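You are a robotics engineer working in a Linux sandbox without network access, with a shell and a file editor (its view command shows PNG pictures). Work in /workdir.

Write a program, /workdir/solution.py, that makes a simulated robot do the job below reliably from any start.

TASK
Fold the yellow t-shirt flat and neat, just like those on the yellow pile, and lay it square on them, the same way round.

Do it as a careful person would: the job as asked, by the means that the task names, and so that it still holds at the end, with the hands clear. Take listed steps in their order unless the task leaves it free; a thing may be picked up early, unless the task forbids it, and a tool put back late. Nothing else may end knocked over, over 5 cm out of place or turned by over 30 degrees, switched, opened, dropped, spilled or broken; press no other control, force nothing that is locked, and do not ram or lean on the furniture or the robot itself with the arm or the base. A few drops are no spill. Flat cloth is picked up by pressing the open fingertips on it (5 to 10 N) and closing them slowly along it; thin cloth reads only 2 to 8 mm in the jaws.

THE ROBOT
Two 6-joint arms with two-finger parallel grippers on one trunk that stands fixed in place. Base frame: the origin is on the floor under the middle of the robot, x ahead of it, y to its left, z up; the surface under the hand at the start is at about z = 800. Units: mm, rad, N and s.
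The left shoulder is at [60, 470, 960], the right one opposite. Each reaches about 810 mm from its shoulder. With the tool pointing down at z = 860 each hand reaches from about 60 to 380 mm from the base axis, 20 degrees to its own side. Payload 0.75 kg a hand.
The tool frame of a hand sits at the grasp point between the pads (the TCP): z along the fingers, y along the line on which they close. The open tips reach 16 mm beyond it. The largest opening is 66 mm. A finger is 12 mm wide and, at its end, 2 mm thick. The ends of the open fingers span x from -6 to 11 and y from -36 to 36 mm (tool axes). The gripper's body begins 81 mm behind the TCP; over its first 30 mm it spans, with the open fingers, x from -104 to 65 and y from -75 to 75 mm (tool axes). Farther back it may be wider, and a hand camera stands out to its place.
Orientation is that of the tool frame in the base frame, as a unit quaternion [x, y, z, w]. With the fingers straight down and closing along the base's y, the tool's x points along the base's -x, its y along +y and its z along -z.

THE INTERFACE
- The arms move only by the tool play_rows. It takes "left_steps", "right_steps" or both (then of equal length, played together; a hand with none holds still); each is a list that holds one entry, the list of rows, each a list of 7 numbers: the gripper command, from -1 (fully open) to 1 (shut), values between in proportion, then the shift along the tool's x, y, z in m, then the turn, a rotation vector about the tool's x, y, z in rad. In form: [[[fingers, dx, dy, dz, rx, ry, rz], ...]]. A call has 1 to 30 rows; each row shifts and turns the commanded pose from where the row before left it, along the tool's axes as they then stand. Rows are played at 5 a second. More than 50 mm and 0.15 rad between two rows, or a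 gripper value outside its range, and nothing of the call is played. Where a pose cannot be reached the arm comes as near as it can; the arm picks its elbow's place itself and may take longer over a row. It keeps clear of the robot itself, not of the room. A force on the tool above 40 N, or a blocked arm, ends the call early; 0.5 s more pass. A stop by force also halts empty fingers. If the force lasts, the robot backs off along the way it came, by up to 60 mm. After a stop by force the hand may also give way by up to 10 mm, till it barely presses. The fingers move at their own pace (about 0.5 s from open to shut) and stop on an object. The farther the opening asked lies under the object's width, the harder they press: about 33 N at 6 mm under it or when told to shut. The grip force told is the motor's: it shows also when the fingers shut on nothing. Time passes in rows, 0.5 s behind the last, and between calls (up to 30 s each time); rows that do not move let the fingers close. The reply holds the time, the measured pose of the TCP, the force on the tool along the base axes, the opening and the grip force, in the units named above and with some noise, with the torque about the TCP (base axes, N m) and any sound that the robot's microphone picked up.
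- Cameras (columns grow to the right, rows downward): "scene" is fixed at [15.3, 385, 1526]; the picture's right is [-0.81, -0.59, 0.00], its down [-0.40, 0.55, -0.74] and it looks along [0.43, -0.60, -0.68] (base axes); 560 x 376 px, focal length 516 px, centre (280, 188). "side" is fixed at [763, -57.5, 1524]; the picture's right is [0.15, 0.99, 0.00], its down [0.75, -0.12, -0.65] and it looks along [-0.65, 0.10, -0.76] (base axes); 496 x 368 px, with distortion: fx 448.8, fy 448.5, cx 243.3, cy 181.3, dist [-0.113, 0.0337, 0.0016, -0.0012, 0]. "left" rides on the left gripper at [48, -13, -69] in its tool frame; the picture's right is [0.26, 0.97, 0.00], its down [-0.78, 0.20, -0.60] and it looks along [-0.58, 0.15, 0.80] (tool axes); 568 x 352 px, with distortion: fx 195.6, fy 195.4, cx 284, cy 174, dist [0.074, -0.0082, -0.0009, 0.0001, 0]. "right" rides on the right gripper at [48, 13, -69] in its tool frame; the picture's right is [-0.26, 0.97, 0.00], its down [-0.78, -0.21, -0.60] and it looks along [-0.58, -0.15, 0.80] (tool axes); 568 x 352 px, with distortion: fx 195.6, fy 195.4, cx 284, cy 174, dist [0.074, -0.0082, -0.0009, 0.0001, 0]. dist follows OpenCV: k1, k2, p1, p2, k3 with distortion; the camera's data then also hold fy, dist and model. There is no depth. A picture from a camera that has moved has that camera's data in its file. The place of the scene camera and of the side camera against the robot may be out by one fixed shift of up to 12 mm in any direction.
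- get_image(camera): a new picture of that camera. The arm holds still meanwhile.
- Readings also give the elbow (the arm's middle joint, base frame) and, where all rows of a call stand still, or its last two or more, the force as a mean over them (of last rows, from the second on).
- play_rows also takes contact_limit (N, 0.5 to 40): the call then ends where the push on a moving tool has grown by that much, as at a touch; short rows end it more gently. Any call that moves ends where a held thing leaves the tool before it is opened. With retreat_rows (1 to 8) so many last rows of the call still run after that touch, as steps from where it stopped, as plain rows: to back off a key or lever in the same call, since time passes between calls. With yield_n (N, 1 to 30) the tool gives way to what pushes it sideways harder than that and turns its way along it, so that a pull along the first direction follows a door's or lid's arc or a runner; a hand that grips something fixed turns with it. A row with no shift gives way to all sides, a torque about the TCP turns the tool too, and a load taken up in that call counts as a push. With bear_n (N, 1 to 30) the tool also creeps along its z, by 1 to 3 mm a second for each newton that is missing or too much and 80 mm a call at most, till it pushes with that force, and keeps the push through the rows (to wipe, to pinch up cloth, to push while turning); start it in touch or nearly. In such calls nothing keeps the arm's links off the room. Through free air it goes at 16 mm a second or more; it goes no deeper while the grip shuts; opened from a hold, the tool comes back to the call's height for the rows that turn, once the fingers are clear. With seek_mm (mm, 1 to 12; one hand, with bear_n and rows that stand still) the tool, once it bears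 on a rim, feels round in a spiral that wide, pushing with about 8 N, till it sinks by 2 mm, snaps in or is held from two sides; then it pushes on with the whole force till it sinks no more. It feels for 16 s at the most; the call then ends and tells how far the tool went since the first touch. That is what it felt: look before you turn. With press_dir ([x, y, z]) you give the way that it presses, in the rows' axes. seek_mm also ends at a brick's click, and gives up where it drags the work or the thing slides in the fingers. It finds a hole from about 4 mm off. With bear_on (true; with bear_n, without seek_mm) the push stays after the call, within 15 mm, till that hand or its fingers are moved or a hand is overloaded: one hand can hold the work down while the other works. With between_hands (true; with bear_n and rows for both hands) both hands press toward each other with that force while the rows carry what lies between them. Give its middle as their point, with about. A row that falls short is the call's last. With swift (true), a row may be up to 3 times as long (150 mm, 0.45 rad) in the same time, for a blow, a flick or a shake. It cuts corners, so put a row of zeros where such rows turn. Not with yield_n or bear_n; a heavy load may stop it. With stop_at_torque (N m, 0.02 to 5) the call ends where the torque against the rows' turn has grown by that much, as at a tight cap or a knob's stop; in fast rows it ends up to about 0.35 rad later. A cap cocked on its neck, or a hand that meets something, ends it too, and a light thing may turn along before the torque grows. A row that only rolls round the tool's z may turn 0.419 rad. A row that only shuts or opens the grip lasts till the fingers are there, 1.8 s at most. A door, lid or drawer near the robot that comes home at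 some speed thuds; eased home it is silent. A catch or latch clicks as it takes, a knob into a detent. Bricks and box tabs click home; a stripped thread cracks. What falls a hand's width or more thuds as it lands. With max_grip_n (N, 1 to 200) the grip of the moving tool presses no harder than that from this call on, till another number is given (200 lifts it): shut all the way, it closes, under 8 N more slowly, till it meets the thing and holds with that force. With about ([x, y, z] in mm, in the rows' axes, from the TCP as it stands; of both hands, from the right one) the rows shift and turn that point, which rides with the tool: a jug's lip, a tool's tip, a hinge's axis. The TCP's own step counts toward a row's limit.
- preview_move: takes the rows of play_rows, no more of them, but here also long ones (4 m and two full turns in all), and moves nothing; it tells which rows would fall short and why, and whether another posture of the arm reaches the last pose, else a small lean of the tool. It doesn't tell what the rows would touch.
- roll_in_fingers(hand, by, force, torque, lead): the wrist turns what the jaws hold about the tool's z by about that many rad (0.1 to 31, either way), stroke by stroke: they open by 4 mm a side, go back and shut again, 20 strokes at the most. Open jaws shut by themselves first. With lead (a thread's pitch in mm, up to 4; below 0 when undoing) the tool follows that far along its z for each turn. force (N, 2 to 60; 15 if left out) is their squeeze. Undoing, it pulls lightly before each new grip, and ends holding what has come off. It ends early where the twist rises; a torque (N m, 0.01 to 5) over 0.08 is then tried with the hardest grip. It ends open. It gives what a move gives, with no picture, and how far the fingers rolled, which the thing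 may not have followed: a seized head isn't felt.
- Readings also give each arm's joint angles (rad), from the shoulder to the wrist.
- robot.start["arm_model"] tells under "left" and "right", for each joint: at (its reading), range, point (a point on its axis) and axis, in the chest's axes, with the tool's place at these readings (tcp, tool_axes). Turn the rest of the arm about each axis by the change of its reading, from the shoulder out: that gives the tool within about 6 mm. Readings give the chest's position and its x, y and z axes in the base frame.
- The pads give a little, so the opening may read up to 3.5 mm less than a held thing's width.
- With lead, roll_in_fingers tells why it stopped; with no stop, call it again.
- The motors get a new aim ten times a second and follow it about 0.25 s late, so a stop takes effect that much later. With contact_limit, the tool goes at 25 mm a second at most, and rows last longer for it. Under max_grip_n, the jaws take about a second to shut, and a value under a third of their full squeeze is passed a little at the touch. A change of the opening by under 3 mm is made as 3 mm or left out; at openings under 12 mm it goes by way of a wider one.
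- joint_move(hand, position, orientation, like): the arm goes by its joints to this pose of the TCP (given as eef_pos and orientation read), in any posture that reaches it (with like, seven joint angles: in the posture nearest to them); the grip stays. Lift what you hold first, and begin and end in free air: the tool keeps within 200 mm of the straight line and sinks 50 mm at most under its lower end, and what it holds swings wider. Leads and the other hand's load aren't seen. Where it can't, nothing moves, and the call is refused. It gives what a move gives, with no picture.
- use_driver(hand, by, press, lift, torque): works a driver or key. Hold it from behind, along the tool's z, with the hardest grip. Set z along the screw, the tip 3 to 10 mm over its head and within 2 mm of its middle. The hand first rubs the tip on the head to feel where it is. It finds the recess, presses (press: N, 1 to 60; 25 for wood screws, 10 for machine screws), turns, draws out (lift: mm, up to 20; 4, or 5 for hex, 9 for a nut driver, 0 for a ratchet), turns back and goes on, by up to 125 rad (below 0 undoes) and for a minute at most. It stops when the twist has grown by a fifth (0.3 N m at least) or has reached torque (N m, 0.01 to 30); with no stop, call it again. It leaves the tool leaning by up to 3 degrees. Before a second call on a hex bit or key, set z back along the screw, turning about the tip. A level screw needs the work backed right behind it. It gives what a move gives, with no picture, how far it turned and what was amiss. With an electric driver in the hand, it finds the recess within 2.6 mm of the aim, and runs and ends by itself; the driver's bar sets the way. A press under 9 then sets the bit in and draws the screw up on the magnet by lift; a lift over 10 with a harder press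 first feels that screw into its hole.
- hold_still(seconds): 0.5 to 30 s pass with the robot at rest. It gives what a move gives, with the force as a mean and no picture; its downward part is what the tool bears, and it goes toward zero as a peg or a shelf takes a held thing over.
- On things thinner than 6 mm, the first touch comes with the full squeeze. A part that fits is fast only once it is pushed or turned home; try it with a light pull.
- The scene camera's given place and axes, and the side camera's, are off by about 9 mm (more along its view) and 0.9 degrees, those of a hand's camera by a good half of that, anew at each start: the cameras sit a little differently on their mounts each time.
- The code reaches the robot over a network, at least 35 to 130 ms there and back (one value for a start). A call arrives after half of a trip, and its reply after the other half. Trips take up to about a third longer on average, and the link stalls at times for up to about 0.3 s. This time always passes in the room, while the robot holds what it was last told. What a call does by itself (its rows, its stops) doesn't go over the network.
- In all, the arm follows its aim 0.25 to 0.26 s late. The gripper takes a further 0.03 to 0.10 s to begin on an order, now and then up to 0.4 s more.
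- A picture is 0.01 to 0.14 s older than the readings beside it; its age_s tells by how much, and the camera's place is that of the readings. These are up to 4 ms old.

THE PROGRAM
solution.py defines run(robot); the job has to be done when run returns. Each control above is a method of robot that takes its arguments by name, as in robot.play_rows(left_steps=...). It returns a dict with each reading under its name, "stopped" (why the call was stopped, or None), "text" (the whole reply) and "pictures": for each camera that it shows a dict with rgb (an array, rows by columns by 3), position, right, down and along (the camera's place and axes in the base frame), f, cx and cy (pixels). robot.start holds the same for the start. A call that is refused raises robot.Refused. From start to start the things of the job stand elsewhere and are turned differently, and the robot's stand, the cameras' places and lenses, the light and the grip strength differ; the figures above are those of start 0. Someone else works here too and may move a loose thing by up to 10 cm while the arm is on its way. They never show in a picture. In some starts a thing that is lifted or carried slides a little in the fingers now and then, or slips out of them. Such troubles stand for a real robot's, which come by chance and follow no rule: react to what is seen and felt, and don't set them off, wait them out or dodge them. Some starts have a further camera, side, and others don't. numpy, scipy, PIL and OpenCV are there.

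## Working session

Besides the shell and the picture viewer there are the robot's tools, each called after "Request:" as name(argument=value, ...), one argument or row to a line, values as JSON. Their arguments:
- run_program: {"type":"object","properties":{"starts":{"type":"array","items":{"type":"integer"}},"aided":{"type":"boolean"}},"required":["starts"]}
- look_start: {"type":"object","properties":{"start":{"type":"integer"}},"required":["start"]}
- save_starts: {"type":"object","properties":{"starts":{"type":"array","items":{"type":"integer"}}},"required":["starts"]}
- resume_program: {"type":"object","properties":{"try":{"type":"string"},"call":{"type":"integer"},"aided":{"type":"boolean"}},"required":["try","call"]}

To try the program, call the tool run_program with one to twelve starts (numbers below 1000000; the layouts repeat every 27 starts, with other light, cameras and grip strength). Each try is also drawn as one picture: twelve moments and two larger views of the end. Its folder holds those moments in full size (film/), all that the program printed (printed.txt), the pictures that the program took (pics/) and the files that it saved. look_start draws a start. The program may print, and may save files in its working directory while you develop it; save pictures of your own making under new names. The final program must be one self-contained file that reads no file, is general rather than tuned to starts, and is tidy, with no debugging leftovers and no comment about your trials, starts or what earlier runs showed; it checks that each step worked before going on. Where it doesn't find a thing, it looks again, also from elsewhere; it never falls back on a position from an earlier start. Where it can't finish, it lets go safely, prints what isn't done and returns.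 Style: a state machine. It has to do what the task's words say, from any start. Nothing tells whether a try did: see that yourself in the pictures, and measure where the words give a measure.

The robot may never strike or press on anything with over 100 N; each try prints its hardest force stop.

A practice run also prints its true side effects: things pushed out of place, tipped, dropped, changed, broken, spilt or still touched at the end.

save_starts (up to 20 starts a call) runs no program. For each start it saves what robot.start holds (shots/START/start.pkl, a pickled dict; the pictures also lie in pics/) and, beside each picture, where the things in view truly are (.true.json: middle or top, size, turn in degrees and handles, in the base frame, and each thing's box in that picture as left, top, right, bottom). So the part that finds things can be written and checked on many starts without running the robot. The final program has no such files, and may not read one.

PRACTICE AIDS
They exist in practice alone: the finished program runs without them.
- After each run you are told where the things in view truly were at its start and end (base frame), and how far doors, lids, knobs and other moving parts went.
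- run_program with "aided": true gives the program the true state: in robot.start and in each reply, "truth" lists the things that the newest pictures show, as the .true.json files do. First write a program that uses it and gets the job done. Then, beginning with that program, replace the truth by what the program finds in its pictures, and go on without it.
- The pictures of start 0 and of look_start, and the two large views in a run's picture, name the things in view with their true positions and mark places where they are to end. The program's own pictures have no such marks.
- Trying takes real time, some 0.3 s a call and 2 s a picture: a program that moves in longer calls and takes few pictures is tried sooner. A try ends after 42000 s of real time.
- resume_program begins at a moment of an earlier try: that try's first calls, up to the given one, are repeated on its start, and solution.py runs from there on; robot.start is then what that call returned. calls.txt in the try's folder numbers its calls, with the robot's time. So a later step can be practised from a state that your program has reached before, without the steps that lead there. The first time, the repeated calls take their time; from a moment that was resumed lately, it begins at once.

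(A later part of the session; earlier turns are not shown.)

View /workdir/view/a.png

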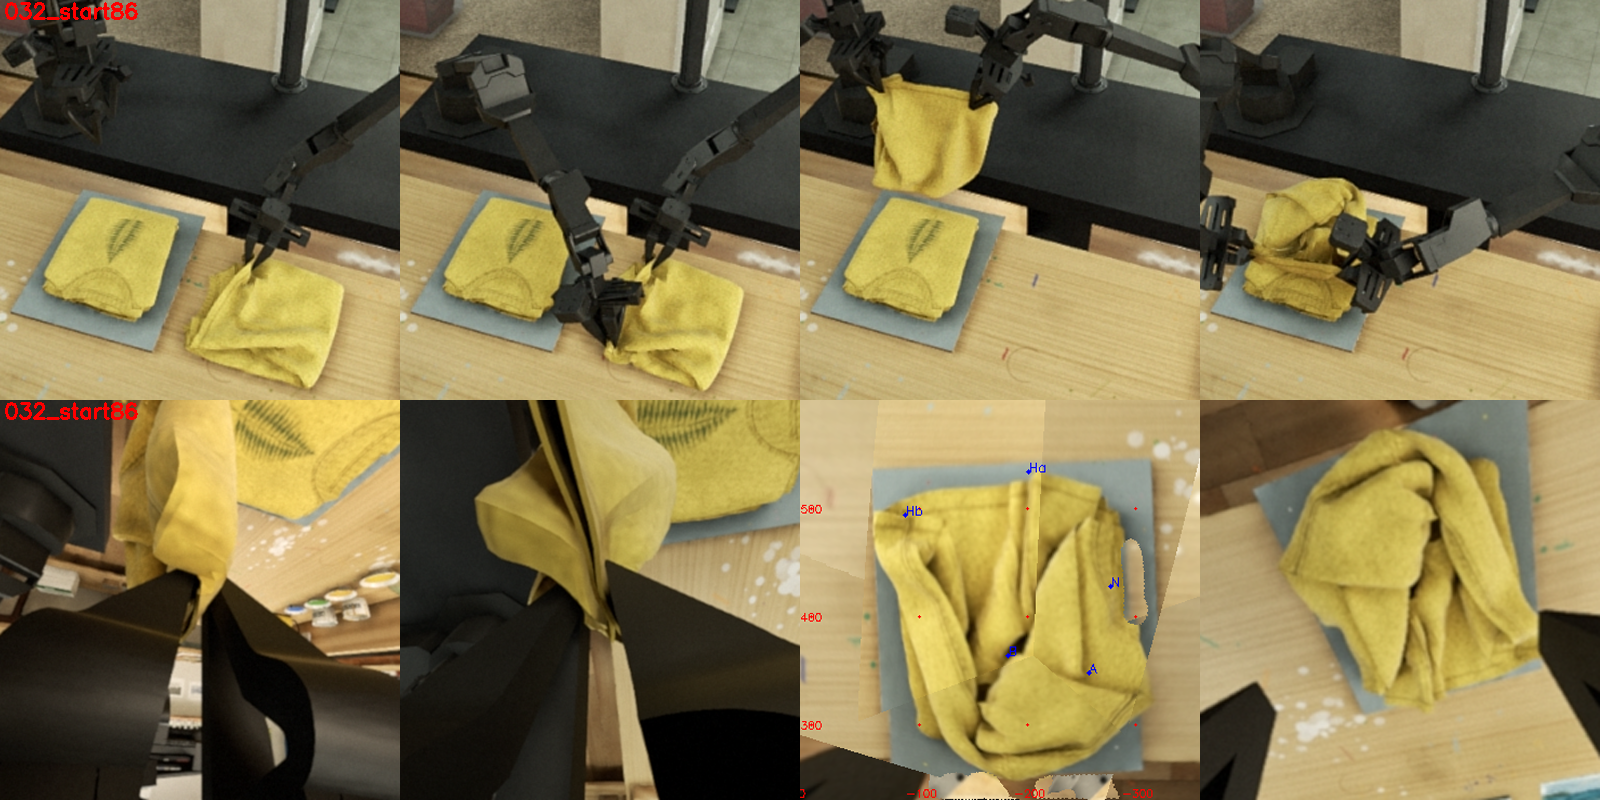

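```bash
cd /workdir; for d in runs/019* runs/020* runs/021* runs/022* runs/027* runs/031* runs/032*; do if grep -q '== stack' $d/log.txt 2>/dev/null; then echo "=== $d"; sed -n '/== stack/,/== inspect/p' $d/log.txt | awk '/== stack/{n++} n==1' | grep -E '^      [lr] ' | awk '{o=$NF; sub("open=","",o); if ($0 !~ /open=(2[0-9]|3[0-9]|4[0-9]|5[0-9]|6[0-9])/) print}' | cut -c7-110 | awk '!s[$1 $2 $3 $4 $NF]++' | head -7; sed -n '/== inspect/,+1p' $d/log.txt | grep truth | head -1 | cut -c1-120; fi; done
```

```text
=== runs/020_start9
l [340, -12, 792, -92, 20, -1] err=[-2.2 -9.9 14.9] F=[-2.4 -0.4  9.7] open=6.5
r [512, -5, 793, -2, 7, 20] err=[ 7.2  4.3 13.9] F=[ 2.6 -0.3 14.1] open=7.8   
l [268, -131, 1086, -94, 0, -62] err=[-3.7 -1.   1.4] F=[-3.2  3.6 -0.6] open=5.7
r [268, -301, 1086, -94, -2, 0] err=[0.1 2.7 0.5] F=[2.4 3.1 0.8] open=5.2   
l [477, -131, 876, -13, 0, -62] err=[-2.4 -3.9  4.5] F=[-6.2  4.5  1.4] open=5.7
r [477, -301, 887, -94, -25, 0] err=[ 1.1  2.2 -0.2] F=[-5.2 -1.  -0.5] open=5.2   
   truth [[481, -182, 863], [510, -274, 872], [385, -192, 863], [376, -249, 856]] neck [489.0, -207.0, 860.0] open 0.27
=== runs/021_start27
l [350, 40, 792, -90, 20, 0] err=[ 0.6 -5.2 14.8] F=[-1.6  0.3  9.7] open=3.7
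r [524, 31, 795, 0, 18, 20] err=[ 6.2  2.2 11.7] F=[ 4.5  2.  10.3] open=4.2   
l [270, -113, 1085, -86, 1, -62] err=[1.4 2.5 4.3] F=[-2.7  4.7 -0.6] open=3.4
r [273, -292, 1085, -86, -3, 0] err=[3.8 1.4 1. ] F=[2.7 2.6 0.8] open=3.4   
l [477, -109, 876, -5, 1, -62] err=[ 0.3 -1.3  5.8] F=[-3.5  2.9  1.2] open=3.4
r [481, -287, 887, -86, -33, -1] err=[2.1 2.1 4.3] F=[-8.7 -2.  -0.6] open=3.4   
   truth [[498, -156, 859], [487, -249, 857], [323, -24, 822], [400, -77, 810]] neck [417.0, -50.0, 802.0] top 885.0 cor
=== runs/021_start28
l [344, 36, 792, -89, 20, 0] err=[ 1.3 -9.2 15.1] F=[-3.3  1.1 13.6] open=4.6
r [528, 29, 796, 1, 24, 20] err=[ 5.4  2.4 12.4] F=[3.2 1.4 8.6] open=3.8   
l [276, -115, 1086, -86, 1, -62] err=[ 0.4  0.3 -0.7] F=[-2.6  3.  -1.2] open=4.1
r [280, -303, 1086, -86, -3, 0] err=[ 0.9 -0.3  1.3] F=[2.4 2.1 0.7] open=3.5   
l [486, -111, 876, -5, 1, -62] err=[-0.1 -2.5  1.6] F=[-5.1  3.7  0.8] open=4.1
r [489, -299, 887, -86, -33, -1] err=[1.2 2.3 1.8] F=[-6.6 -2.2  0.1] open=3.5   
   truth [[495, -126, 858], [516, -271, 854], [412, -153, 862], [381, -223, 858]] neck [494.0, -226.0, 857.0] top 896.0 
=== runs/021_start32
l [346, 34, 792, -90, 20, 0] err=[ 0.2 -7.5 15.1] F=[-1.5 -1.1 14.5] open=6.2
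r [524, 27, 795, 0, 18, 20] err=[ 5.8  3.7 12.1] F=[3.9 2.5 8.9] open=6.4   
l [280, -113, 1084, -88, 0, -62] err=[-0.8  3.3  2.9] F=[-2.5  3.7 -1.6] open=3.9
r [280, -295, 1084, -88, -3, 0] err=[ 2.2  0.5 -0.1] F=[2.6 2.9 1.3] open=4.6   
l [487, -113, 876, -7, 0, -62] err=[-1.4 -0.6  4.2] F=[-5.3  4.1  0.9] open=3.9
r [487, -295, 887, -88, -33, 0] err=[-0.   2.6 -1.3] F=[-7.3 -2.6 -0.5] open=4.6   
   truth [[517, -138, 861], [527, -236, 862], [414, -140, 863], [395, -212, 863]] neck [510.0, -216.0, 856.0] top 891.0 
=== runs/021_start40
l [356, 40, 792, -90, 20, 0] err=[ 0.4 -4.8 13.1] F=[-1.1 -0.3  6.6] open=6.0
r [534, 29, 796, 0, 24, 20] err=[ 5.8  1.1 10.2] F=[ 1.9 -0.1  6. ] open=2.9   
l [285, -112, 1082, -89, -2, -62] err=[1.2 2.8 4.8] F=[-2.9  3.6 -1.7] open=4.6
r [279, -294, 1082, -89, -3, 0] err=[-0.3  1.7 -0.4] F=[1.9 1.3 0.6] open=2.6   
l [490, -120, 876, -8, -1, -64] err=[-0.8 -0.8  6.2] F=[-5.4  4.5  0.2] open=4.6
r [483, -302, 886, -89, -33, 1] err=[2.8 0.8 3.3] F=[-6.5 -2.2  0.1] open=2.4   
   truth [[528, -145, 863], [441, -277, 885], [426, -162, 879], [382, -189, 863]] neck [413.0, -74.0, 874.0] top 905.0 c
=== runs/022_start63
l [373, 52, 792, -90, 21, 0] err=[-1.  -8.2 13.3] F=[-1.5 -0.4  8. ] open=7.6   
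l [373, 52, 816, -90, 46, 0] err=[ 1.3 -2.9  6.1] F=[ 0.5 -1.3  0.1] open=7.0
r [540, 55, 798, 0, 36, 21] err=[ 4.9  3.3 11.1] F=[2.3 1.2 8.2] open=7.8   
l [368, 110, 950, -45, 57, -9] err=[-2.3 -4.1  1.3] F=[ 1.6 -4.5 -1. ] open=6.9
r [538, 84, 950, -9, 25, 37] err=[ 0.7  2.9 -5.5] F=[ 2.2  3.  -0.5] open=7.3   
l [265, -99, 1079, -90, 0, -62] err=[0.7 2.  0.6] F=[-2.5  2.8 -0.6] open=6.9
r [265, -271, 1079, -90, -3, 0] err=[ 0.   0.8 -0.1] F=[2.1 2.5 0.7] open=7.1   
   truth [[490, -106, 859], [526, -231, 865], [424, -165, 861], [365, -199, 857]] neck [494.0, -185.0, 857.0] top 899.0 
=== runs/022_start75
l [371, 50, 792, -92, 21, -1] err=[-1.  -7.2 12.8] F=[-2.2 -0.4 11.2] open=7.2   
l [371, 50, 816, -92, 46, -1] err=[-1.1 -1.6  5.5] F=[ 1.1 -1.3 -0.1] open=6.9
r [529, 49, 797, -2, 31, 20] err=[ 4.   3.4 11.3] F=[ 0.6 -1.   5.6] open=8.1   
l [367, 107, 950, -46, 57, -10] err=[-0.9  0.1  1. ] F=[ 1.3 -4.6 -0.2] open=6.9
r [528, 78, 950, -10, 23, 34] err=[1.7 2.4 7.1] F=[-4.4 -3.4 -1.3] open=7.6   
l [275, -109, 1069, -90, 0, -62] err=[-2.2  0.6 -0. ] F=[-2.5  4.2 -1.8] open=6.6
r [275, -272, 1069, -90, -3, 0] err=[1.5 1.2 1.1] F=[ 2.6  1.9 -0.7] open=7.0   
   truth [[495, -137, 860], [512, -219, 868], [407, -144, 865], [379, -199, 859]] neck [484.0, -189.0, 862.0] top 892.0 
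=== runs/027_start101
=== runs/027_start82
l [363, 48, 792, -90, 21, 0] err=[ 2.3 -7.8 15.1] F=[-3.2  0.9 13. ] open=8.5   
l [335, 48, 816, -90, 46, 0] err=[ 3.6 -0.5 -1. ] F=[ 1.4 -3.  -0.9] open=7.8   
r [512, 52, 796, 0, 24, 21] err=[ 4.3  2.9 14.2] F=[ 1.8 -0.5  8.1] open=7.1   
l [334, 107, 950, -45, 57, -9] err=[ 1.2 -1.  -2.3] F=[ 2.8 -2.2 -1.1] open=7.5
r [505, 79, 950, -9, 20, 33] err=[-2.2  1.   2.7] F=[-1.  -0.6 -1.9] open=6.5   
l [267, -81, 1081, -91, -1, -62] err=[ 1.  -0.3  0.6] F=[-2.9  1.6 -1.2] open=7.5
r [263, -254, 1081, -91, -3, 0] err=[-0.5 -1.6 -0.2] F=[1.3 3.4 1.1] open=6.5   
   truth [[492, -97, 852], [508, -215, 863], [416, -114, 862], [373, -171, 855]] neck [494.0, -183.0, 859.0] top 891.0 c
=== runs/027_start84
l [405, 7, 782, -92, 21, -1] err=[-30.4  -8.7  17.9] F=[-9.6  7.  11.9] open=12.6 ['stopped in row 9 (le
=== runs/027_start86
l [359, 47, 792, -92, 21, -1] err=[ 0.5 -6.8 13.2] F=[-1.8 -1.   8.3] open=7.6   
l [331, 49, 816, -92, 46, -2] err=[1.  0.3 1.8] F=[ 1.4 -3.7 -2.4] open=7.0   
r [499, 42, 786, -2, 19, 20] err=[ 5.1  4.5 16. ] F=[ 2.3  1.5 12. ] open=8.2   
l [332, 105, 950, -47, 57, -11] err=[-1.   0.   1.2] F=[ 1.6 -4.  -1. ] open=7.0
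r [495, 75, 950, -11, 18, 30] err=[-0.5  1.   4.2] F=[-5.7 -5.7 -1.4] open=6.8   
l [252, -103, 1091, -84, 6, -62] err=[-0.3  2.   2.7] F=[-1.2  3.7 -0.5] open=6.8
r [268, -268, 1091, -84, -3, 0] err=[-0.7  1.1  2.5] F=[1.5 2.5 1.1] open=6.6   
   truth [[487, -71, 861], [521, -196, 860], [404, -115, 868], [366, -166, 857]] neck [496.0, -175.0, 867.0] top 890.0 c
=== runs/027_start89
=== runs/027_start91
=== runs/027_start99
l [404, 34, 792, -96, 32, -4] err=[-25.4  -1.1  11.7] F=[ 0.6 -0.1  2.3] open=12.9 ['stopped in row 7 (l
=== runs/031_start86
l [366, 36, 795, -89, 21, 0] err=[-0.1 -5.1 10.1] F=[-1.5 -1.   6.8] open=7.2   
l [340, 35, 819, -89, 46, 0] err=[ 1.8 -0.4  2. ] F=[ 1.4 -3.2 -2.3] open=6.8   
r [510, 39, 785, 1, 18, 21] err=[ 6.8  5.5 17.4] F=[ 3.3  1.7 13.1] open=6.0   
l [252, -104, 1077, -83, 7, -62] err=[-0.8  1.8  2.8] F=[-1.5  2.6 -1.2] open=6.8
r [272, -271, 1099, -83, -3, 0] err=[0.8 1.3 3. ] F=[1.6 4.2 1.2] open=4.8   
l [451, -80, 875, -2, 7, -62] err=[0.6 0.4 5.3] F=[-2.7  3.8  1. ] open=6.8
r [492, -246, 887, -83, -29, -2] err=[0.5 2.4 1.9] F=[-8.  -3.5 -1. ] open=4.8   
   truth [[480, -82, 863], [536, -178, 846], [401, -122, 873], [356, -165, 860]] neck [493.0, -167.0, 864.0] top 895.0 c
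=== runs/032_start86
l [363, 61, 792, 1, 18, 21] err=[ 2.6 -8.5 16.2] F=[-1.5 -0.2 12.1] open=5.8   
l [363, 61, 825, 1, 40, -12] err=[ 0.2 -0.7  0.9] F=[ 1.8 -3.3 -1.7] open=3.6   
r [513, 42, 787, 1, 24, 22] err=[ 5.8  4.7 17. ] F=[2.6 0.8 9.2] open=8.4   
l [272, -114, 1092, -82, 7, -31] err=[0.6 1.3 3.1] F=[-0.6  4.  -2.6] open=3.6
r [280, -271, 1092, -82, -1, 12] err=[0.5 1.9 1.1] F=[3.1 2.4 1.4] open=7.4   
l [473, -104, 887, -82, -4, -49] err=[1.2 0.2 4.7] F=[ 1.  -0.4  1.4] open=3.6
r [481, -260, 887, -82, -31, 10] err=[-0.5  2.4  1.4] F=[-6.1 -1.9 -0.8] open=7.4   
   truth [[494, -87, 863], [534, -201, 878], [348, -257, 894], [364, -182, 877]] neck [428.0, -277.0, 863.0] top 905.0 c
```

```bash
cd /workdir && ls && wc -l src/*.py dev/*.py
```

```text
__pycache__
dev
pics
runs
shots
solution.py
src
start0
tools
view
   127 src/a_geom.py
   139 src/b_view.py
   277 src/c_sight.py
   496 src/d_arms.py
   584 src/e_job.py
    19 dev/cam.py
    37 dev/d3.py
    12 dev/d4.py
    16 dev/e1.py
    13 dev/e2.py
    27 dev/e3.py
    44 dev/e4.py
    24 dev/e5.py
     7 dev/e6.py
     3 dev/exp.py
    94 dev/hooks.py
    18 dev/kin.py
   107 dev/lib0.py
    10 dev/r1.py
    27 dev/r2.py
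    30 dev/r3.py
    19 dev/r4.py
    19 dev/r5.py
    26 dev/r6.py
     9 dev/r7.py
     8 dev/r8.py
  2192 total
```

```bash
cd /workdir && cat src/e_job.py | head -420
```

```text
# ---------------------------------------------------------------- the job

FOLDED_WIDTH, FOLDED_LENGTH = 215.0, 244.0
FLAP = (BODY_WIDTH - FOLDED_WIDTH) / 2
PILE_TOP = TABLE + 50
HEAP_AREA = 70000.0
TIME_LIMIT, MOST_TROUBLES = 900.0, 16

# Where the hands hold a side, in its own axes.
CORNER_HOLD, CUFF_HOLD = np.array([20.0, -26.0]), CUFF_TOP - (7.0, 29.0)
# Trailing a shirt that hangs by one end: how far the hand is to its own side, how high, and how it leans.
TRAIL = ((0, 575, 80), (90, 520, 65), (230, 400, 40), (360, 275, 15))
# Laying a shirt that hangs by one side; first the hem's hand, then the cuff's.
# Lifting it and lowering it before the bench: how far the hands are beyond the bench's edge, and how high.
HOIST = (((130, 290), (150, 300)), ((40, 500), (40, 525)))
LOWER = (((-45, 480), (-45, 515)), ((-45, 150), (-45, 205)))
# Drawing it over the edge, then dropping that side or folding it in: how far the hands are beyond the fold, and how high.
DRAW = (((-280, 135), (-270, 200)), ((-50, 140), (25, 215)))
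DROP = (((0, 75), (45, 140)), ((18, 32), (55, 90)))
TUCK = (((-2, 70), (38, 128)), ((3, 42), (5, 112)), ((-11, 35), (-55, 85)), ((-27, 26), (-108, 30)))
# Laying the folded shirt: the hands' distance from its fold and their height, as shares of its length, and how they lean back.
LAY = ((0.02, 0.97, 3), (0.28, 0.8, 10), (0.58, 0.55, 18), (0.82, 0.33, 26), (0.97, 0.18, 30))


def farthest_left(x):
    """How far to the left the right hand can hold cloth up."""
    return SHOULDER['right'][1] + np.sqrt(765.0 ** 2 - (x - SHOULDER['right'][0]) ** 2)


def skew_of(along):
    """How far a shirt is turned from lying across the bench with its collar to the right."""
    return wrap(heading(along) + 90)


class Job:
    """The state machine: each state is a method that returns the next one's name, or raises Trouble."""

    def __init__(self, robot):
        self.arms = Arms(robot)
        self.edge = None
        self.shirt = self.box = self.side = self.cuff = None
        self.board = self.home = self.pile = None
        self.holder, self.holds_end, self.hang = 'right', True, 1.0
        self.face_up = self.tucked = self.fetched = self.stacked = False
        self.lays = self.crossings = self.troubles = 0
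        self.failed, self.missed = None, []

    def run(self):
        state = 'calibrate'
        while state != 'done':
            state = self.step(state)

    def step(self, state):
        if state != 'give_up' and not self.stacked and self.arms.reading['time_s'] > TIME_LIMIT:
            return 'give_up'
        try:
            return getattr(self, state)()
        except Trouble as trouble:
            print(f'{state}: {trouble}')
            self.arms.forget_queue()
            self.failed, self.troubles = state, self.troubles + 1
            return 'recover' if self.troubles < MOST_TROUBLES else 'give_up'

    # ------------------------------------------------------------ looking

    def survey(self, thorough=False, height=TABLE + 4):
        """Looks at the work area, from a second place too where the shirt's outline is hidden."""
        views = []
        for stand in (mirrored(self.edge - 10, 135, 1165, 0, 3), mirrored(self.edge + 110, 200, 1115, -90, 5)):
            views += self.arms.views(stand)
            patches = self.shirt_patches(views)
            if patches and patches[0].hidden < 0.01 and not thorough:
                break
        return self.find_shirt(views, height)

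    def circle(self, hand, place, z, count=3):
        """Views of a place from up to three sides."""
        side = SIDE[hand]
        stands = ((-110.0, 0.0, 0.0), (10.0, 75.0, -90.0), (10.0, -35.0, 80.0))[:count]
        return [self.arms.views({hand: placed(hand, min(place[0] + dx, 560.0), place[1] + side * dy, z, side * yaw)})[0]
                for dx, dy, yaw in stands]

    def shirt_patches(self, views, height=TABLE + 4):
        """The cloth on the bench, leaving out the pile and what it hides."""
        pile = Box(self.board.point(0.0, -60.0), self.board.along, BOARD_LENGTH + 80, BOARD_WIDTH + 90)
        return Sight(views, Grid(self.edge - 40, self.edge + 540, -520, 460, 2.0), height).patches(outside=pile)

    def find_shirt(self, views, height=TABLE + 4):
        patches = self.shirt_patches(views, height)
        if not patches:
            raise Trouble('the shirt is not in view')
        self.shirt = patches[0]
        return self.shirt

    def locate_board(self, near):
        """Finds the board from above a place; where it does not show there, from more sides and farther up."""
        self.arms.to({'left': placed('left', self.edge + 20, 440, 1100)}, FAST)
        for height, count in ((1150.0, 1), (1170.0, 3), (1260.0, 3)):
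            board, match = find_board(self.circle('right', near, height, count), self.grid_round(near))
            if match > 0.35:
                self.board = board
                return
        raise Trouble('the board with the pile is not in view')

    def grid_round(self, place):
        return Grid(self.edge - 140, 850, place[1] - 330, place[1] + 330, 2.0)

    def find_pile(self, top=PILE_TOP - 6):
        """The outline of what lies on the board."""
        self.arms.to({'left': placed('left', self.edge + 20, 440, 1100)}, FAST)
        near = self.board.centre
        patches = Sight(self.circle('right', near, 1150.0), self.grid_round(near), top).patches()
        if not patches:
            raise Trouble('the pile is not in view')
        return min(patches, key=lambda patch: np.linalg.norm(patch.centre - near))

    # ------------------------------------------------------------ spreading the shirt

    def calibrate(self):
        """Looks over the bench from many sides: this tells the arms' offsets, the bench's edge, the pile and the shirt."""
        stands = [(310, 135, 1165, 0, 10), (420, 200, 1090, -90, 0), (420, 200, 1190, -165, 30),
                  (460, 160, 1000, -30, 0), (400, 240, 1060, 50, 0), (380, 560, 1090, 0, 0)]
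        aside = 25 * (self.troubles % 3)
        views = [view for x, y, z, *turned in stands for view in self.arms.views(mirrored(x, y + aside, z + aside, *turned))]
        self.arms.calibration = Calibration()
        if self.arms.calibration.solve(views) < 300:
            raise Trouble('the pictures of the bench do not agree')
        self.board, match = find_board(views, Grid(250, 850, -900, -250, 2.0))
        if match < 0.35:
            raise Trouble('the pile is not in view')
        self.edge = find_edge(views[:8])
        self.find_shirt(views)
        return 'pick_up'

    def handle(self):
        """Which hand picks the crumpled shirt up, and where: by a cuff if one is known, else by the flap that sticks out most."""
        shirt = self.shirt
        flaps = [(end, way) for end, way, _ in shirt.flaps()] + [(shirt.tip(way), way) for way in (-LEFT, -AHEAD, LEFT)]
        if self.cuff is not None:
            flaps.sort(key=lambda flap: np.linalg.norm(flap[0] - self.cuff) > 70)
        for end, way in flaps:
            grasp = Grasp(end - way * 40, way, span=60.0)
            fresh = all(np.linalg.norm(end - missed) > 40 for missed in self.missed)
            for hand in ('right', 'left'):
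                if fresh and grasp.spot[0] > self.edge + 10 and pinch_options(hand, grasp):
                    self.missed.append(end)
                    self.holds_end |= self.cuff is not None and np.linalg.norm(end - self.cuff) <= 70
                    return hand, grasp
        self.missed = []
        raise Trouble('no part of the shirt is within reach')

    def pick_up(self):
        """Pinches the shirt with one hand; a heap gets a look from near by first."""
        arms = self.arms
        if self.shirt.area < HEAP_AREA:
            looker = 'right' if self.shirt.centre[1] < 60 else 'left'
            arms.to(self.aside(OTHER[looker]), FAST)
            self.find_shirt(self.circle(looker, self.shirt.centre, 1070.0))
        self.holder, grasp = self.handle()
        arms.to(self.aside(OTHER[self.holder]), FAST)
        pinch(arms, {self.holder: grasp}, hover=60.0)
        arms.shift([self.holder], rise=150.0, speed=FAST)
        self.turn_flap(grasp)
        self.missed, self.cuff, self.hang = [], None, 1.0
        return 'trail'

    def aside(self, hand):
        return {hand: placed(hand, self.edge + 60, SIDE[hand] * 330, 1100)}

    def turn_flap(self, grasp):
        """Raises the holding hand over the middle of the bench, turned so that the end it holds points ahead and outward."""
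        hand, x = self.holder, self.edge + 150
        yaw = comfortable(hand, (x, SIDE[hand] * 120), self.arms.goal[hand].yaw + SIDE[hand] * 40 - heading(grasp.way))
        self.arms.to({hand: placed(hand, x, SIDE[hand] * 60, 1180, yaw, 30, SHUT)}, FAST)

    def trail(self):
        """Lets the shirt hang from one hand and trails its lowest tip out on the bench."""
        arms, hand, x = self.arms, self.holder, self.edge + 150
        yaw = comfortable(hand, (x, SIDE[hand] * 120), arms.goal[hand].yaw)
        poses = [{hand: placed(hand, x, SIDE[hand] * (aside * self.hang - 30), TABLE + height * self.hang, yaw, lean * self.hang, SHUT)}
                 for aside, height, lean in TRAIL]
        arms.to(self.aside(OTHER[hand]), FAST).to(poses[0], FAST).wait(2).play()
        check_hold(arms, [hand])
        for pose in poses[1:]:
            arms.to(pose, STEADY + 80)
        self.lays = self.crossings = 0
        return 'take_tail'

    def take_tail(self):
        """Pinches the trailing tip, which is one of the shirt's ends, with the other hand."""
        arms, holder, hand = self.arms, self.holder, OTHER[self.holder]
        views = self.circle(hand, (self.edge + 150, SIDE[hand] * 40), 1060.0, 2)
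        check_hold(arms, [holder])
        tail = self.find_shirt(views)
        tip = tail.tip(LEFT * SIDE[hand])
        way = unit(tip - tail.around(tip, 70).mean(0))
        grasp = Grasp(tip - way * 32, way)
        if self.hang > 0.6 and (SIDE[hand] * tip[1] < -130 or not pinch_options(hand, grasp)):
            self.hang *= 0.72
            return 'trail'
        pinch(arms, {hand: grasp})
        check_hold(arms, HANDS)
        arms.shift([hand], rise=60.0)
        if self.holds_end:
            self.holds_end = False
            return 'spread'
        arms.to({holder: arms.goal[holder].at((self.edge + 150, SIDE[holder] * 240), 1060.0)}).wait()
        arms.shift([holder], grip=OPEN).wait(2).shift([holder], LEFT * SIDE[holder] * 80, 60.0)
        self.holder, self.holds_end, self.hang = hand, True, 1.0
        self.turn_flap(grasp)
        return 'trail'

    def spread(self):
        """Draws the shirt taut between the hands and lays it away from the robot, easing off so that it does not snap back."""
        arms = self.arms
        board = max(self.board.point(ahead, BOARD_WIDTH / 2)[1] for ahead in (0.0, BOARD_LENGTH / 2))
        middle = np.clip(board + 325, -25.0, 0.0)

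        def hold(ahead, height, half, slant=0.0):
            return {hand: placed(hand, self.edge + ahead + SIDE[hand] * slant, middle + SIDE[hand] * half, TABLE + height, 0, 10, SHUT)
                    for hand in HANDS}

        arms.to(hold(130, 310, 205), FAST)
        for half in np.arange(232.0, 290.0, 14.0):
            arms.to(hold(90, 390, half), FAST).wait(2).play()
            check_hold(arms, HANDS)
            pull = (arms.force('right')[1] - arms.force('left')[1]) / 2
            if pull > 6.5:
                break
        half -= 4 * np.clip(pull - 4.0, 0.0, 6.0)
        nearer = 0.3 * max(self.edge - 270, 0.0)
        for ahead, height, slack in ((-35, 365, 0), (90, 255, 0), (245, 160, 4), (355, 32, 16)):
            arms.to(hold(ahead - nearer, height, half - slack, 18.0), STEADY + 60)
        let_go(arms, {hand: LEFT * SIDE[hand] for hand in HANDS}).play()
        return 'assess'

    def within_grasp(self, grasps):
        return all(grasp.spot[0] > self.edge + 8 and pinch_options(hand, grasp) for hand, grasp in grasps.items())

    def assess(self):
        """Looks how the shirt lies and picks the step that brings it on."""
        self.survey(thorough=self.tucked)
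        tucked, self.tucked = self.tucked, False
        hem = find_sides(self.shirt, HEM_LINE, 180.0)[0]
        by_hem = [hem, hem.opposite()] if hem.misfit < 9 else []
        sides = [side for side in find_sides(self.shirt, SIDE_LINE, ARMPIT[0]) if side.misfit < 8] + by_hem
        handy = [side for side in sides if -100 < skew_of(side.along) < 120 and self.within_grasp(self.side_grasps(side))]
        lengthwise = [side for side in by_hem if 45 < skew_of(side.along) < 135 and side.out[1] < 0]
        if lengthwise and self.crossings < 2 and self.within_grasp(self.cross_grasps(lengthwise[0])):
            self.side = lengthwise[0]
            return 'cross'
        if not handy or self.lays > 5:
            self.cuff = min((side.place(CUFF_TOP) for side in sides), key=lambda cuff: cuff[0] + cuff[1], default=None)
            return 'pick_up'
        self.side = handy[0]
        self.face_up = self.shirt.print_near(self.side.place(PRINT), 55)[1] > 0.034
        LOG('   side', np.round([self.side.misfit, skew_of(self.side.along), 1000 * self.shirt.print_near(self.side.place(PRINT), 55)[1]], 1))
        return 'fold_near' if tucked and not self.face_up and self.lies_smooth() else 'lay_flat'

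    def cross_grasps(self, side):
        return {'left': self.side_grasps(side.opposite())['left'], 'right': self.side_grasps(side)['right']}

    def cross(self):
        """Takes a cuff and the hem's corner on the other side: hanging so, the shirt shakes its collar out."""
        self.crossings += 1
        pinch(self.arms, self.cross_grasps(self.side))
        self.arms.shift(HANDS, rise=70.0)
        return 'spread'

    def side_grasps(self, side):
        """How to take a side: the left hand by its hem corner, the right one by its cuff."""
        shirt, skew = self.shirt, skew_of(side.along)
        corner = shirt.tip(unit(side.out - side.along), side.origin, 70)
        cuff = shirt.tip(unit(side.out + 0.22 * side.along), side.place(CUFF_TOP - (30, 0)), 100)
        way = unit(cuff - shirt.around(cuff, 50).mean(0))
        depth = np.clip((self.edge + 12 - cuff[0]) / max(-way[0], 0.1), 30, 55)
        askew = (-20, 90) if left_of(side.out) @ side.along < 0 else (-90, 20)
        return {'left': Grasp(corner + side.place(CORNER_HOLD) - side.origin, side.out, skew - 90, askew=askew),
                'right': Grasp(cuff - way * depth, way, skew + (90 if skew < 45 else -90))}

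    def lay_flat(self):
        """Hangs the shirt by one side and draws it over the bench's edge, which turns it over and smooths it.

        If it comes to lie face down, that side is folded in.
        """
        arms = self.arms
        self.lays += 1
        pinch(arms, self.side_grasps(self.side))
        yaws = {hand: arms.goal[hand].yaw - skew_of(self.side.along) for hand in HANDS}
        fold = min(self.edge + 376, 712.0)

        def move(rows, start, speed, lean=20.0, middle=-5.0, taut=4.0):
            for row in rows:
                half = np.sqrt(np.sum((CUFF_HOLD - CORNER_HOLD) ** 2) - np.sum(np.subtract(*row) ** 2)) / 2 + taut
                places = {hand: (start + beyond, middle + SIDE[hand] * half, TABLE + height) for hand, (beyond, height) in zip(HANDS, row)}
                arms.to({hand: Pose(*place, comfortable(hand, place, yaws[hand]), lean, 0.0, SHUT) for hand, place in places.items()}, speed, 2)
            arms.wait().play()
            check_hold(arms, HANDS)

        arms.shift(HANDS, rise=70.0)
        move(HOIST, self.edge, FAST, middle=20.0, taut=0.0)
        move(LOWER, self.edge, STEADY + 60, middle=20.0)
        move(DRAW, fold, STEADY + 60)
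        move(TUCK if self.face_up else DROP, fold, STEADY, 30.0)
        release_flap(arms, -AHEAD if self.face_up else AHEAD).play()
        self.tucked = self.face_up
        return 'assess'

    # ------------------------------------------------------------ folding

    def far_fold(self):
        """The far fold as a side: its end at the hem and its direction; its misfit tells how crooked it is."""
        side, along = self.side, np.arange(30.0, 410.0, 10.0)
        depth = self.shirt.profile(-side.out, side.origin, along * (left_of(-side.out) @ side.along))
        slope, level = np.polyfit(along, depth, 1)
        way = unit(side.along - slope * side.out)
        return Side(side.place((0.0, -level)), way, left_of(way), np.abs(depth - level - slope * along).max())

    def neck_inset(self, fold):
        """How far the neck is from the far fold, and how far the outline there is from a collar's."""
        neck, misfit = find_neck(self.shirt, fold.along, fold.place((380.0, -FOLDED_WIDTH / 2)))
        return -fold.local(neck)[1], misfit

    def lies_smooth(self):
        """Whether the outline is that of a flat shirt whose far side is folded in as far as it should be."""
        fold = self.far_fold()
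        inset, collar = self.neck_inset(fold)
        depths = -fold.local(self.side.place([(0.0, 0.0), ARMPIT]))[:, 1]
        hem = self.shirt.profile(-fold.along, fold.place((60.0, 0.0)), np.arange(15.0, depths[0] - 12, 5.0))
        slant = np.ptp(hem) if len(hem) else np.inf
        corner = np.linalg.norm(self.shirt.outline - self.side.origin, axis=1).min()
        LOG('   smooth', np.round([self.side.misfit, skew_of(fold.along), fold.misfit, inset, collar, *depths, slant, corner, self.shirt.box(fold.along).length], 1))
        return (abs(skew_of(fold.along)) < 25 and fold.misfit < 16 and collar < 5 and abs(inset - FOLDED_WIDTH / 2 - 3) < 22
                and np.abs(depths - BODY_WIDTH + FLAP).max() < 36 and slant < 22 and corner < 22)

    def fold_near(self):
        """Draws the shirt nearer and square to the bench, and folds the near side in, a little farther at the hem."""
        arms, fold = self.arms, self.far_fold()
        widths = {'left': FOLDED_WIDTH - 15, 'right': np.clip(2 * self.neck_inset(fold)[0], FOLDED_WIDTH + 6, FOLDED_WIDTH + 10)}
        spots = {hand: fold.local(spot) for hand, spot in pinch(arms, self.side_grasps(self.side)).items()}
        far = max(self.edge + 230, 540.0)
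        hem = farthest_left(far - 186) - 106
        drawn = {hand: Pose(far + spots[hand][1], hem + spots['left'][0] - spots[hand][0], TABLE + 25 + 20 * (hand == 'right'),
                            arms.goal[hand].yaw - skew_of(fold.along), grip=SHUT) for hand in HANDS}
        arms.shift(HANDS, rise=32.0)
        arms.to(drawn, STEADY - 60).wait().play()
        check_hold(arms, HANDS)
        flap = {hand: -spots[hand][1] - widths[hand] for hand in HANDS}
        line = {hand: arms.actual(hand).x + flap[hand] for hand in HANDS}
        for share, height, lean in ((-0.5, 0.6, 0), (0.1, 0.75, -10), (0.65, 0.48, -25), (1.0, 0.0, -30)):
            arms.to({hand: drawn[hand]._replace(x=line[hand] + share * flap[hand], z=TABLE + 27 + height * flap[hand], lean_x=lean,
                                                yaw=folded_over(drawn[hand], AHEAD) if share > 0 else drawn[hand].yaw)
                     for hand in HANDS}, STEADY, 2)
        arms.wait().play()
        check_hold(arms, HANDS)
        release_flap(arms, AHEAD).play()
        return 'check_strip'

    def is_square(self, length, slack, height):
        """Whether the shirt lies across the bench and fills a rectangle of this length and of the pile's width."""
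        box = self.box = self.survey(True, height).box(-LEFT)
        LOG('   square', box.centre, np.round([skew_of(box.along), box.length, box.width, 100 * self.shirt.area / box.length / box.width], 1))
        return (abs(box.length - length) < slack and abs(box.width - FOLDED_WIDTH - 5) < 24
                and self.shirt.area > 0.85 * box.length * box.width and abs(skew_of(box.along)) < 20)

    def check_strip(self):
        return 'fold_half' if self.is_square(BODY_LENGTH, 30, TABLE + 7) else 'assess'

    def corner(self, way, across, inset):
        """The point of an end of the strip or pack that lies so far inside one of its sides."""
        side = self.shirt.end(across, self.box.centre + way * (self.box.length / 2 - 40))
        return self.shirt.end(way, side - across * inset)

    def fold_half(self):
        """Lifts the hem by its corners, which draws the strip to the left, and lays it on the shoulders."""
        arms, way, far = self.arms, -self.box.along, left_of(self.box.along)
        spots = pinch(arms, {'left': Grasp(self.corner(way, far, 22.0) - way * 18, way, 0, 45.0, (0, 0), (6.0, 12.0), 6.0),
                             'right': Grasp(self.corner(way, -far, 22.0) - way * 19, way, 0, 45.0, (20, 40), meet=6.0)})
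        middle, line = (spots['left'] + spots['right']) / 2, spots['left'] - spots['right']
        xs = {hand: middle[0] + SIDE[hand] * (np.linalg.norm(line) + 3) / 2 for hand in HANDS}
        held = {hand: arms.goal[hand]._replace(yaw=arms.goal[hand].yaw - heading(line)) for hand in HANDS}
        top = farthest_left(xs['right'])

        def hold(y, height, share, lag=0.0, ahead=0.0):
            poses = {hand: pose.at((xs[hand] + ahead, y), TABLE + height, yaw=pose.yaw + share * (folded_over(pose, LEFT) - pose.yaw))
                     for hand, pose in held.items()}
            forward, upward = direction(180 * share)
            return {**poses, 'left': poses['left'].moved(-LEFT * lag * forward, -lag * upward)}

        arms.shift(HANDS, rise=40.0)
        arms.to(hold((middle[1] + top) / 2, 170, 0.3)).to(hold(top, 315, 0.5)).wait().play()
        check_hold(arms, HANDS)
        for back, height, share in ((4, 260, 0.5), (70, 190, 0.6), (130, 135, 0.8)):
            arms.to(hold(top - back, height, share, PAR('lag', 16.0)), STEADY - 40)
        arms.wait().play()
        check_hold(arms, HANDS)
        collar, side = self.shoulders(np.array([middle[0], top - 252]))
        ahead = side - 21 - xs['left']
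        ahead = np.clip(ahead, -10, 10) if abs(ahead) < 35 else 0.0
        LOG('   collar', collar, 'expected', top - 252, 'side', side, 'ahead', ahead)
        arms.to(hold(collar + 86, 88, 0.9, 12.0, ahead), SLOW + 40).to(hold(collar + PAR('hem', 52), 52, 1.0, 4.0, ahead), SLOW).wait().play()
        check_hold(arms, HANDS)
        release_flap(arms, -LEFT).play()
        return 'check_pack'

    def shoulders(self, near):
        """The y of the collar's tips and the x of the far side behind them, seen past the hem that the hands hold."""
        grid = Grid(near[0] - 160, near[0] + 160, near[1] - 80, near[1] + 100, 2.0)
        patches = Sight([self.arms.view(hand) for hand in HANDS], grid, TABLE + 7).patches(1500.0)
        if not patches:
            raise Trouble('the shoulders are not in view')
        collar = patches[0].outline[:, 1].min()
        return collar, near[0] + np.median(patches[0].profile(AHEAD, (near[0], collar), np.arange(32.0, 60.0, 4.0)))

    def check_pack(self):
        if self.is_square(FOLDED_LENGTH + 10, 24, TABLE + 13):
            return 'fetch_pile'
        return 'clear_pile' if self.fetched else 'assess'
```

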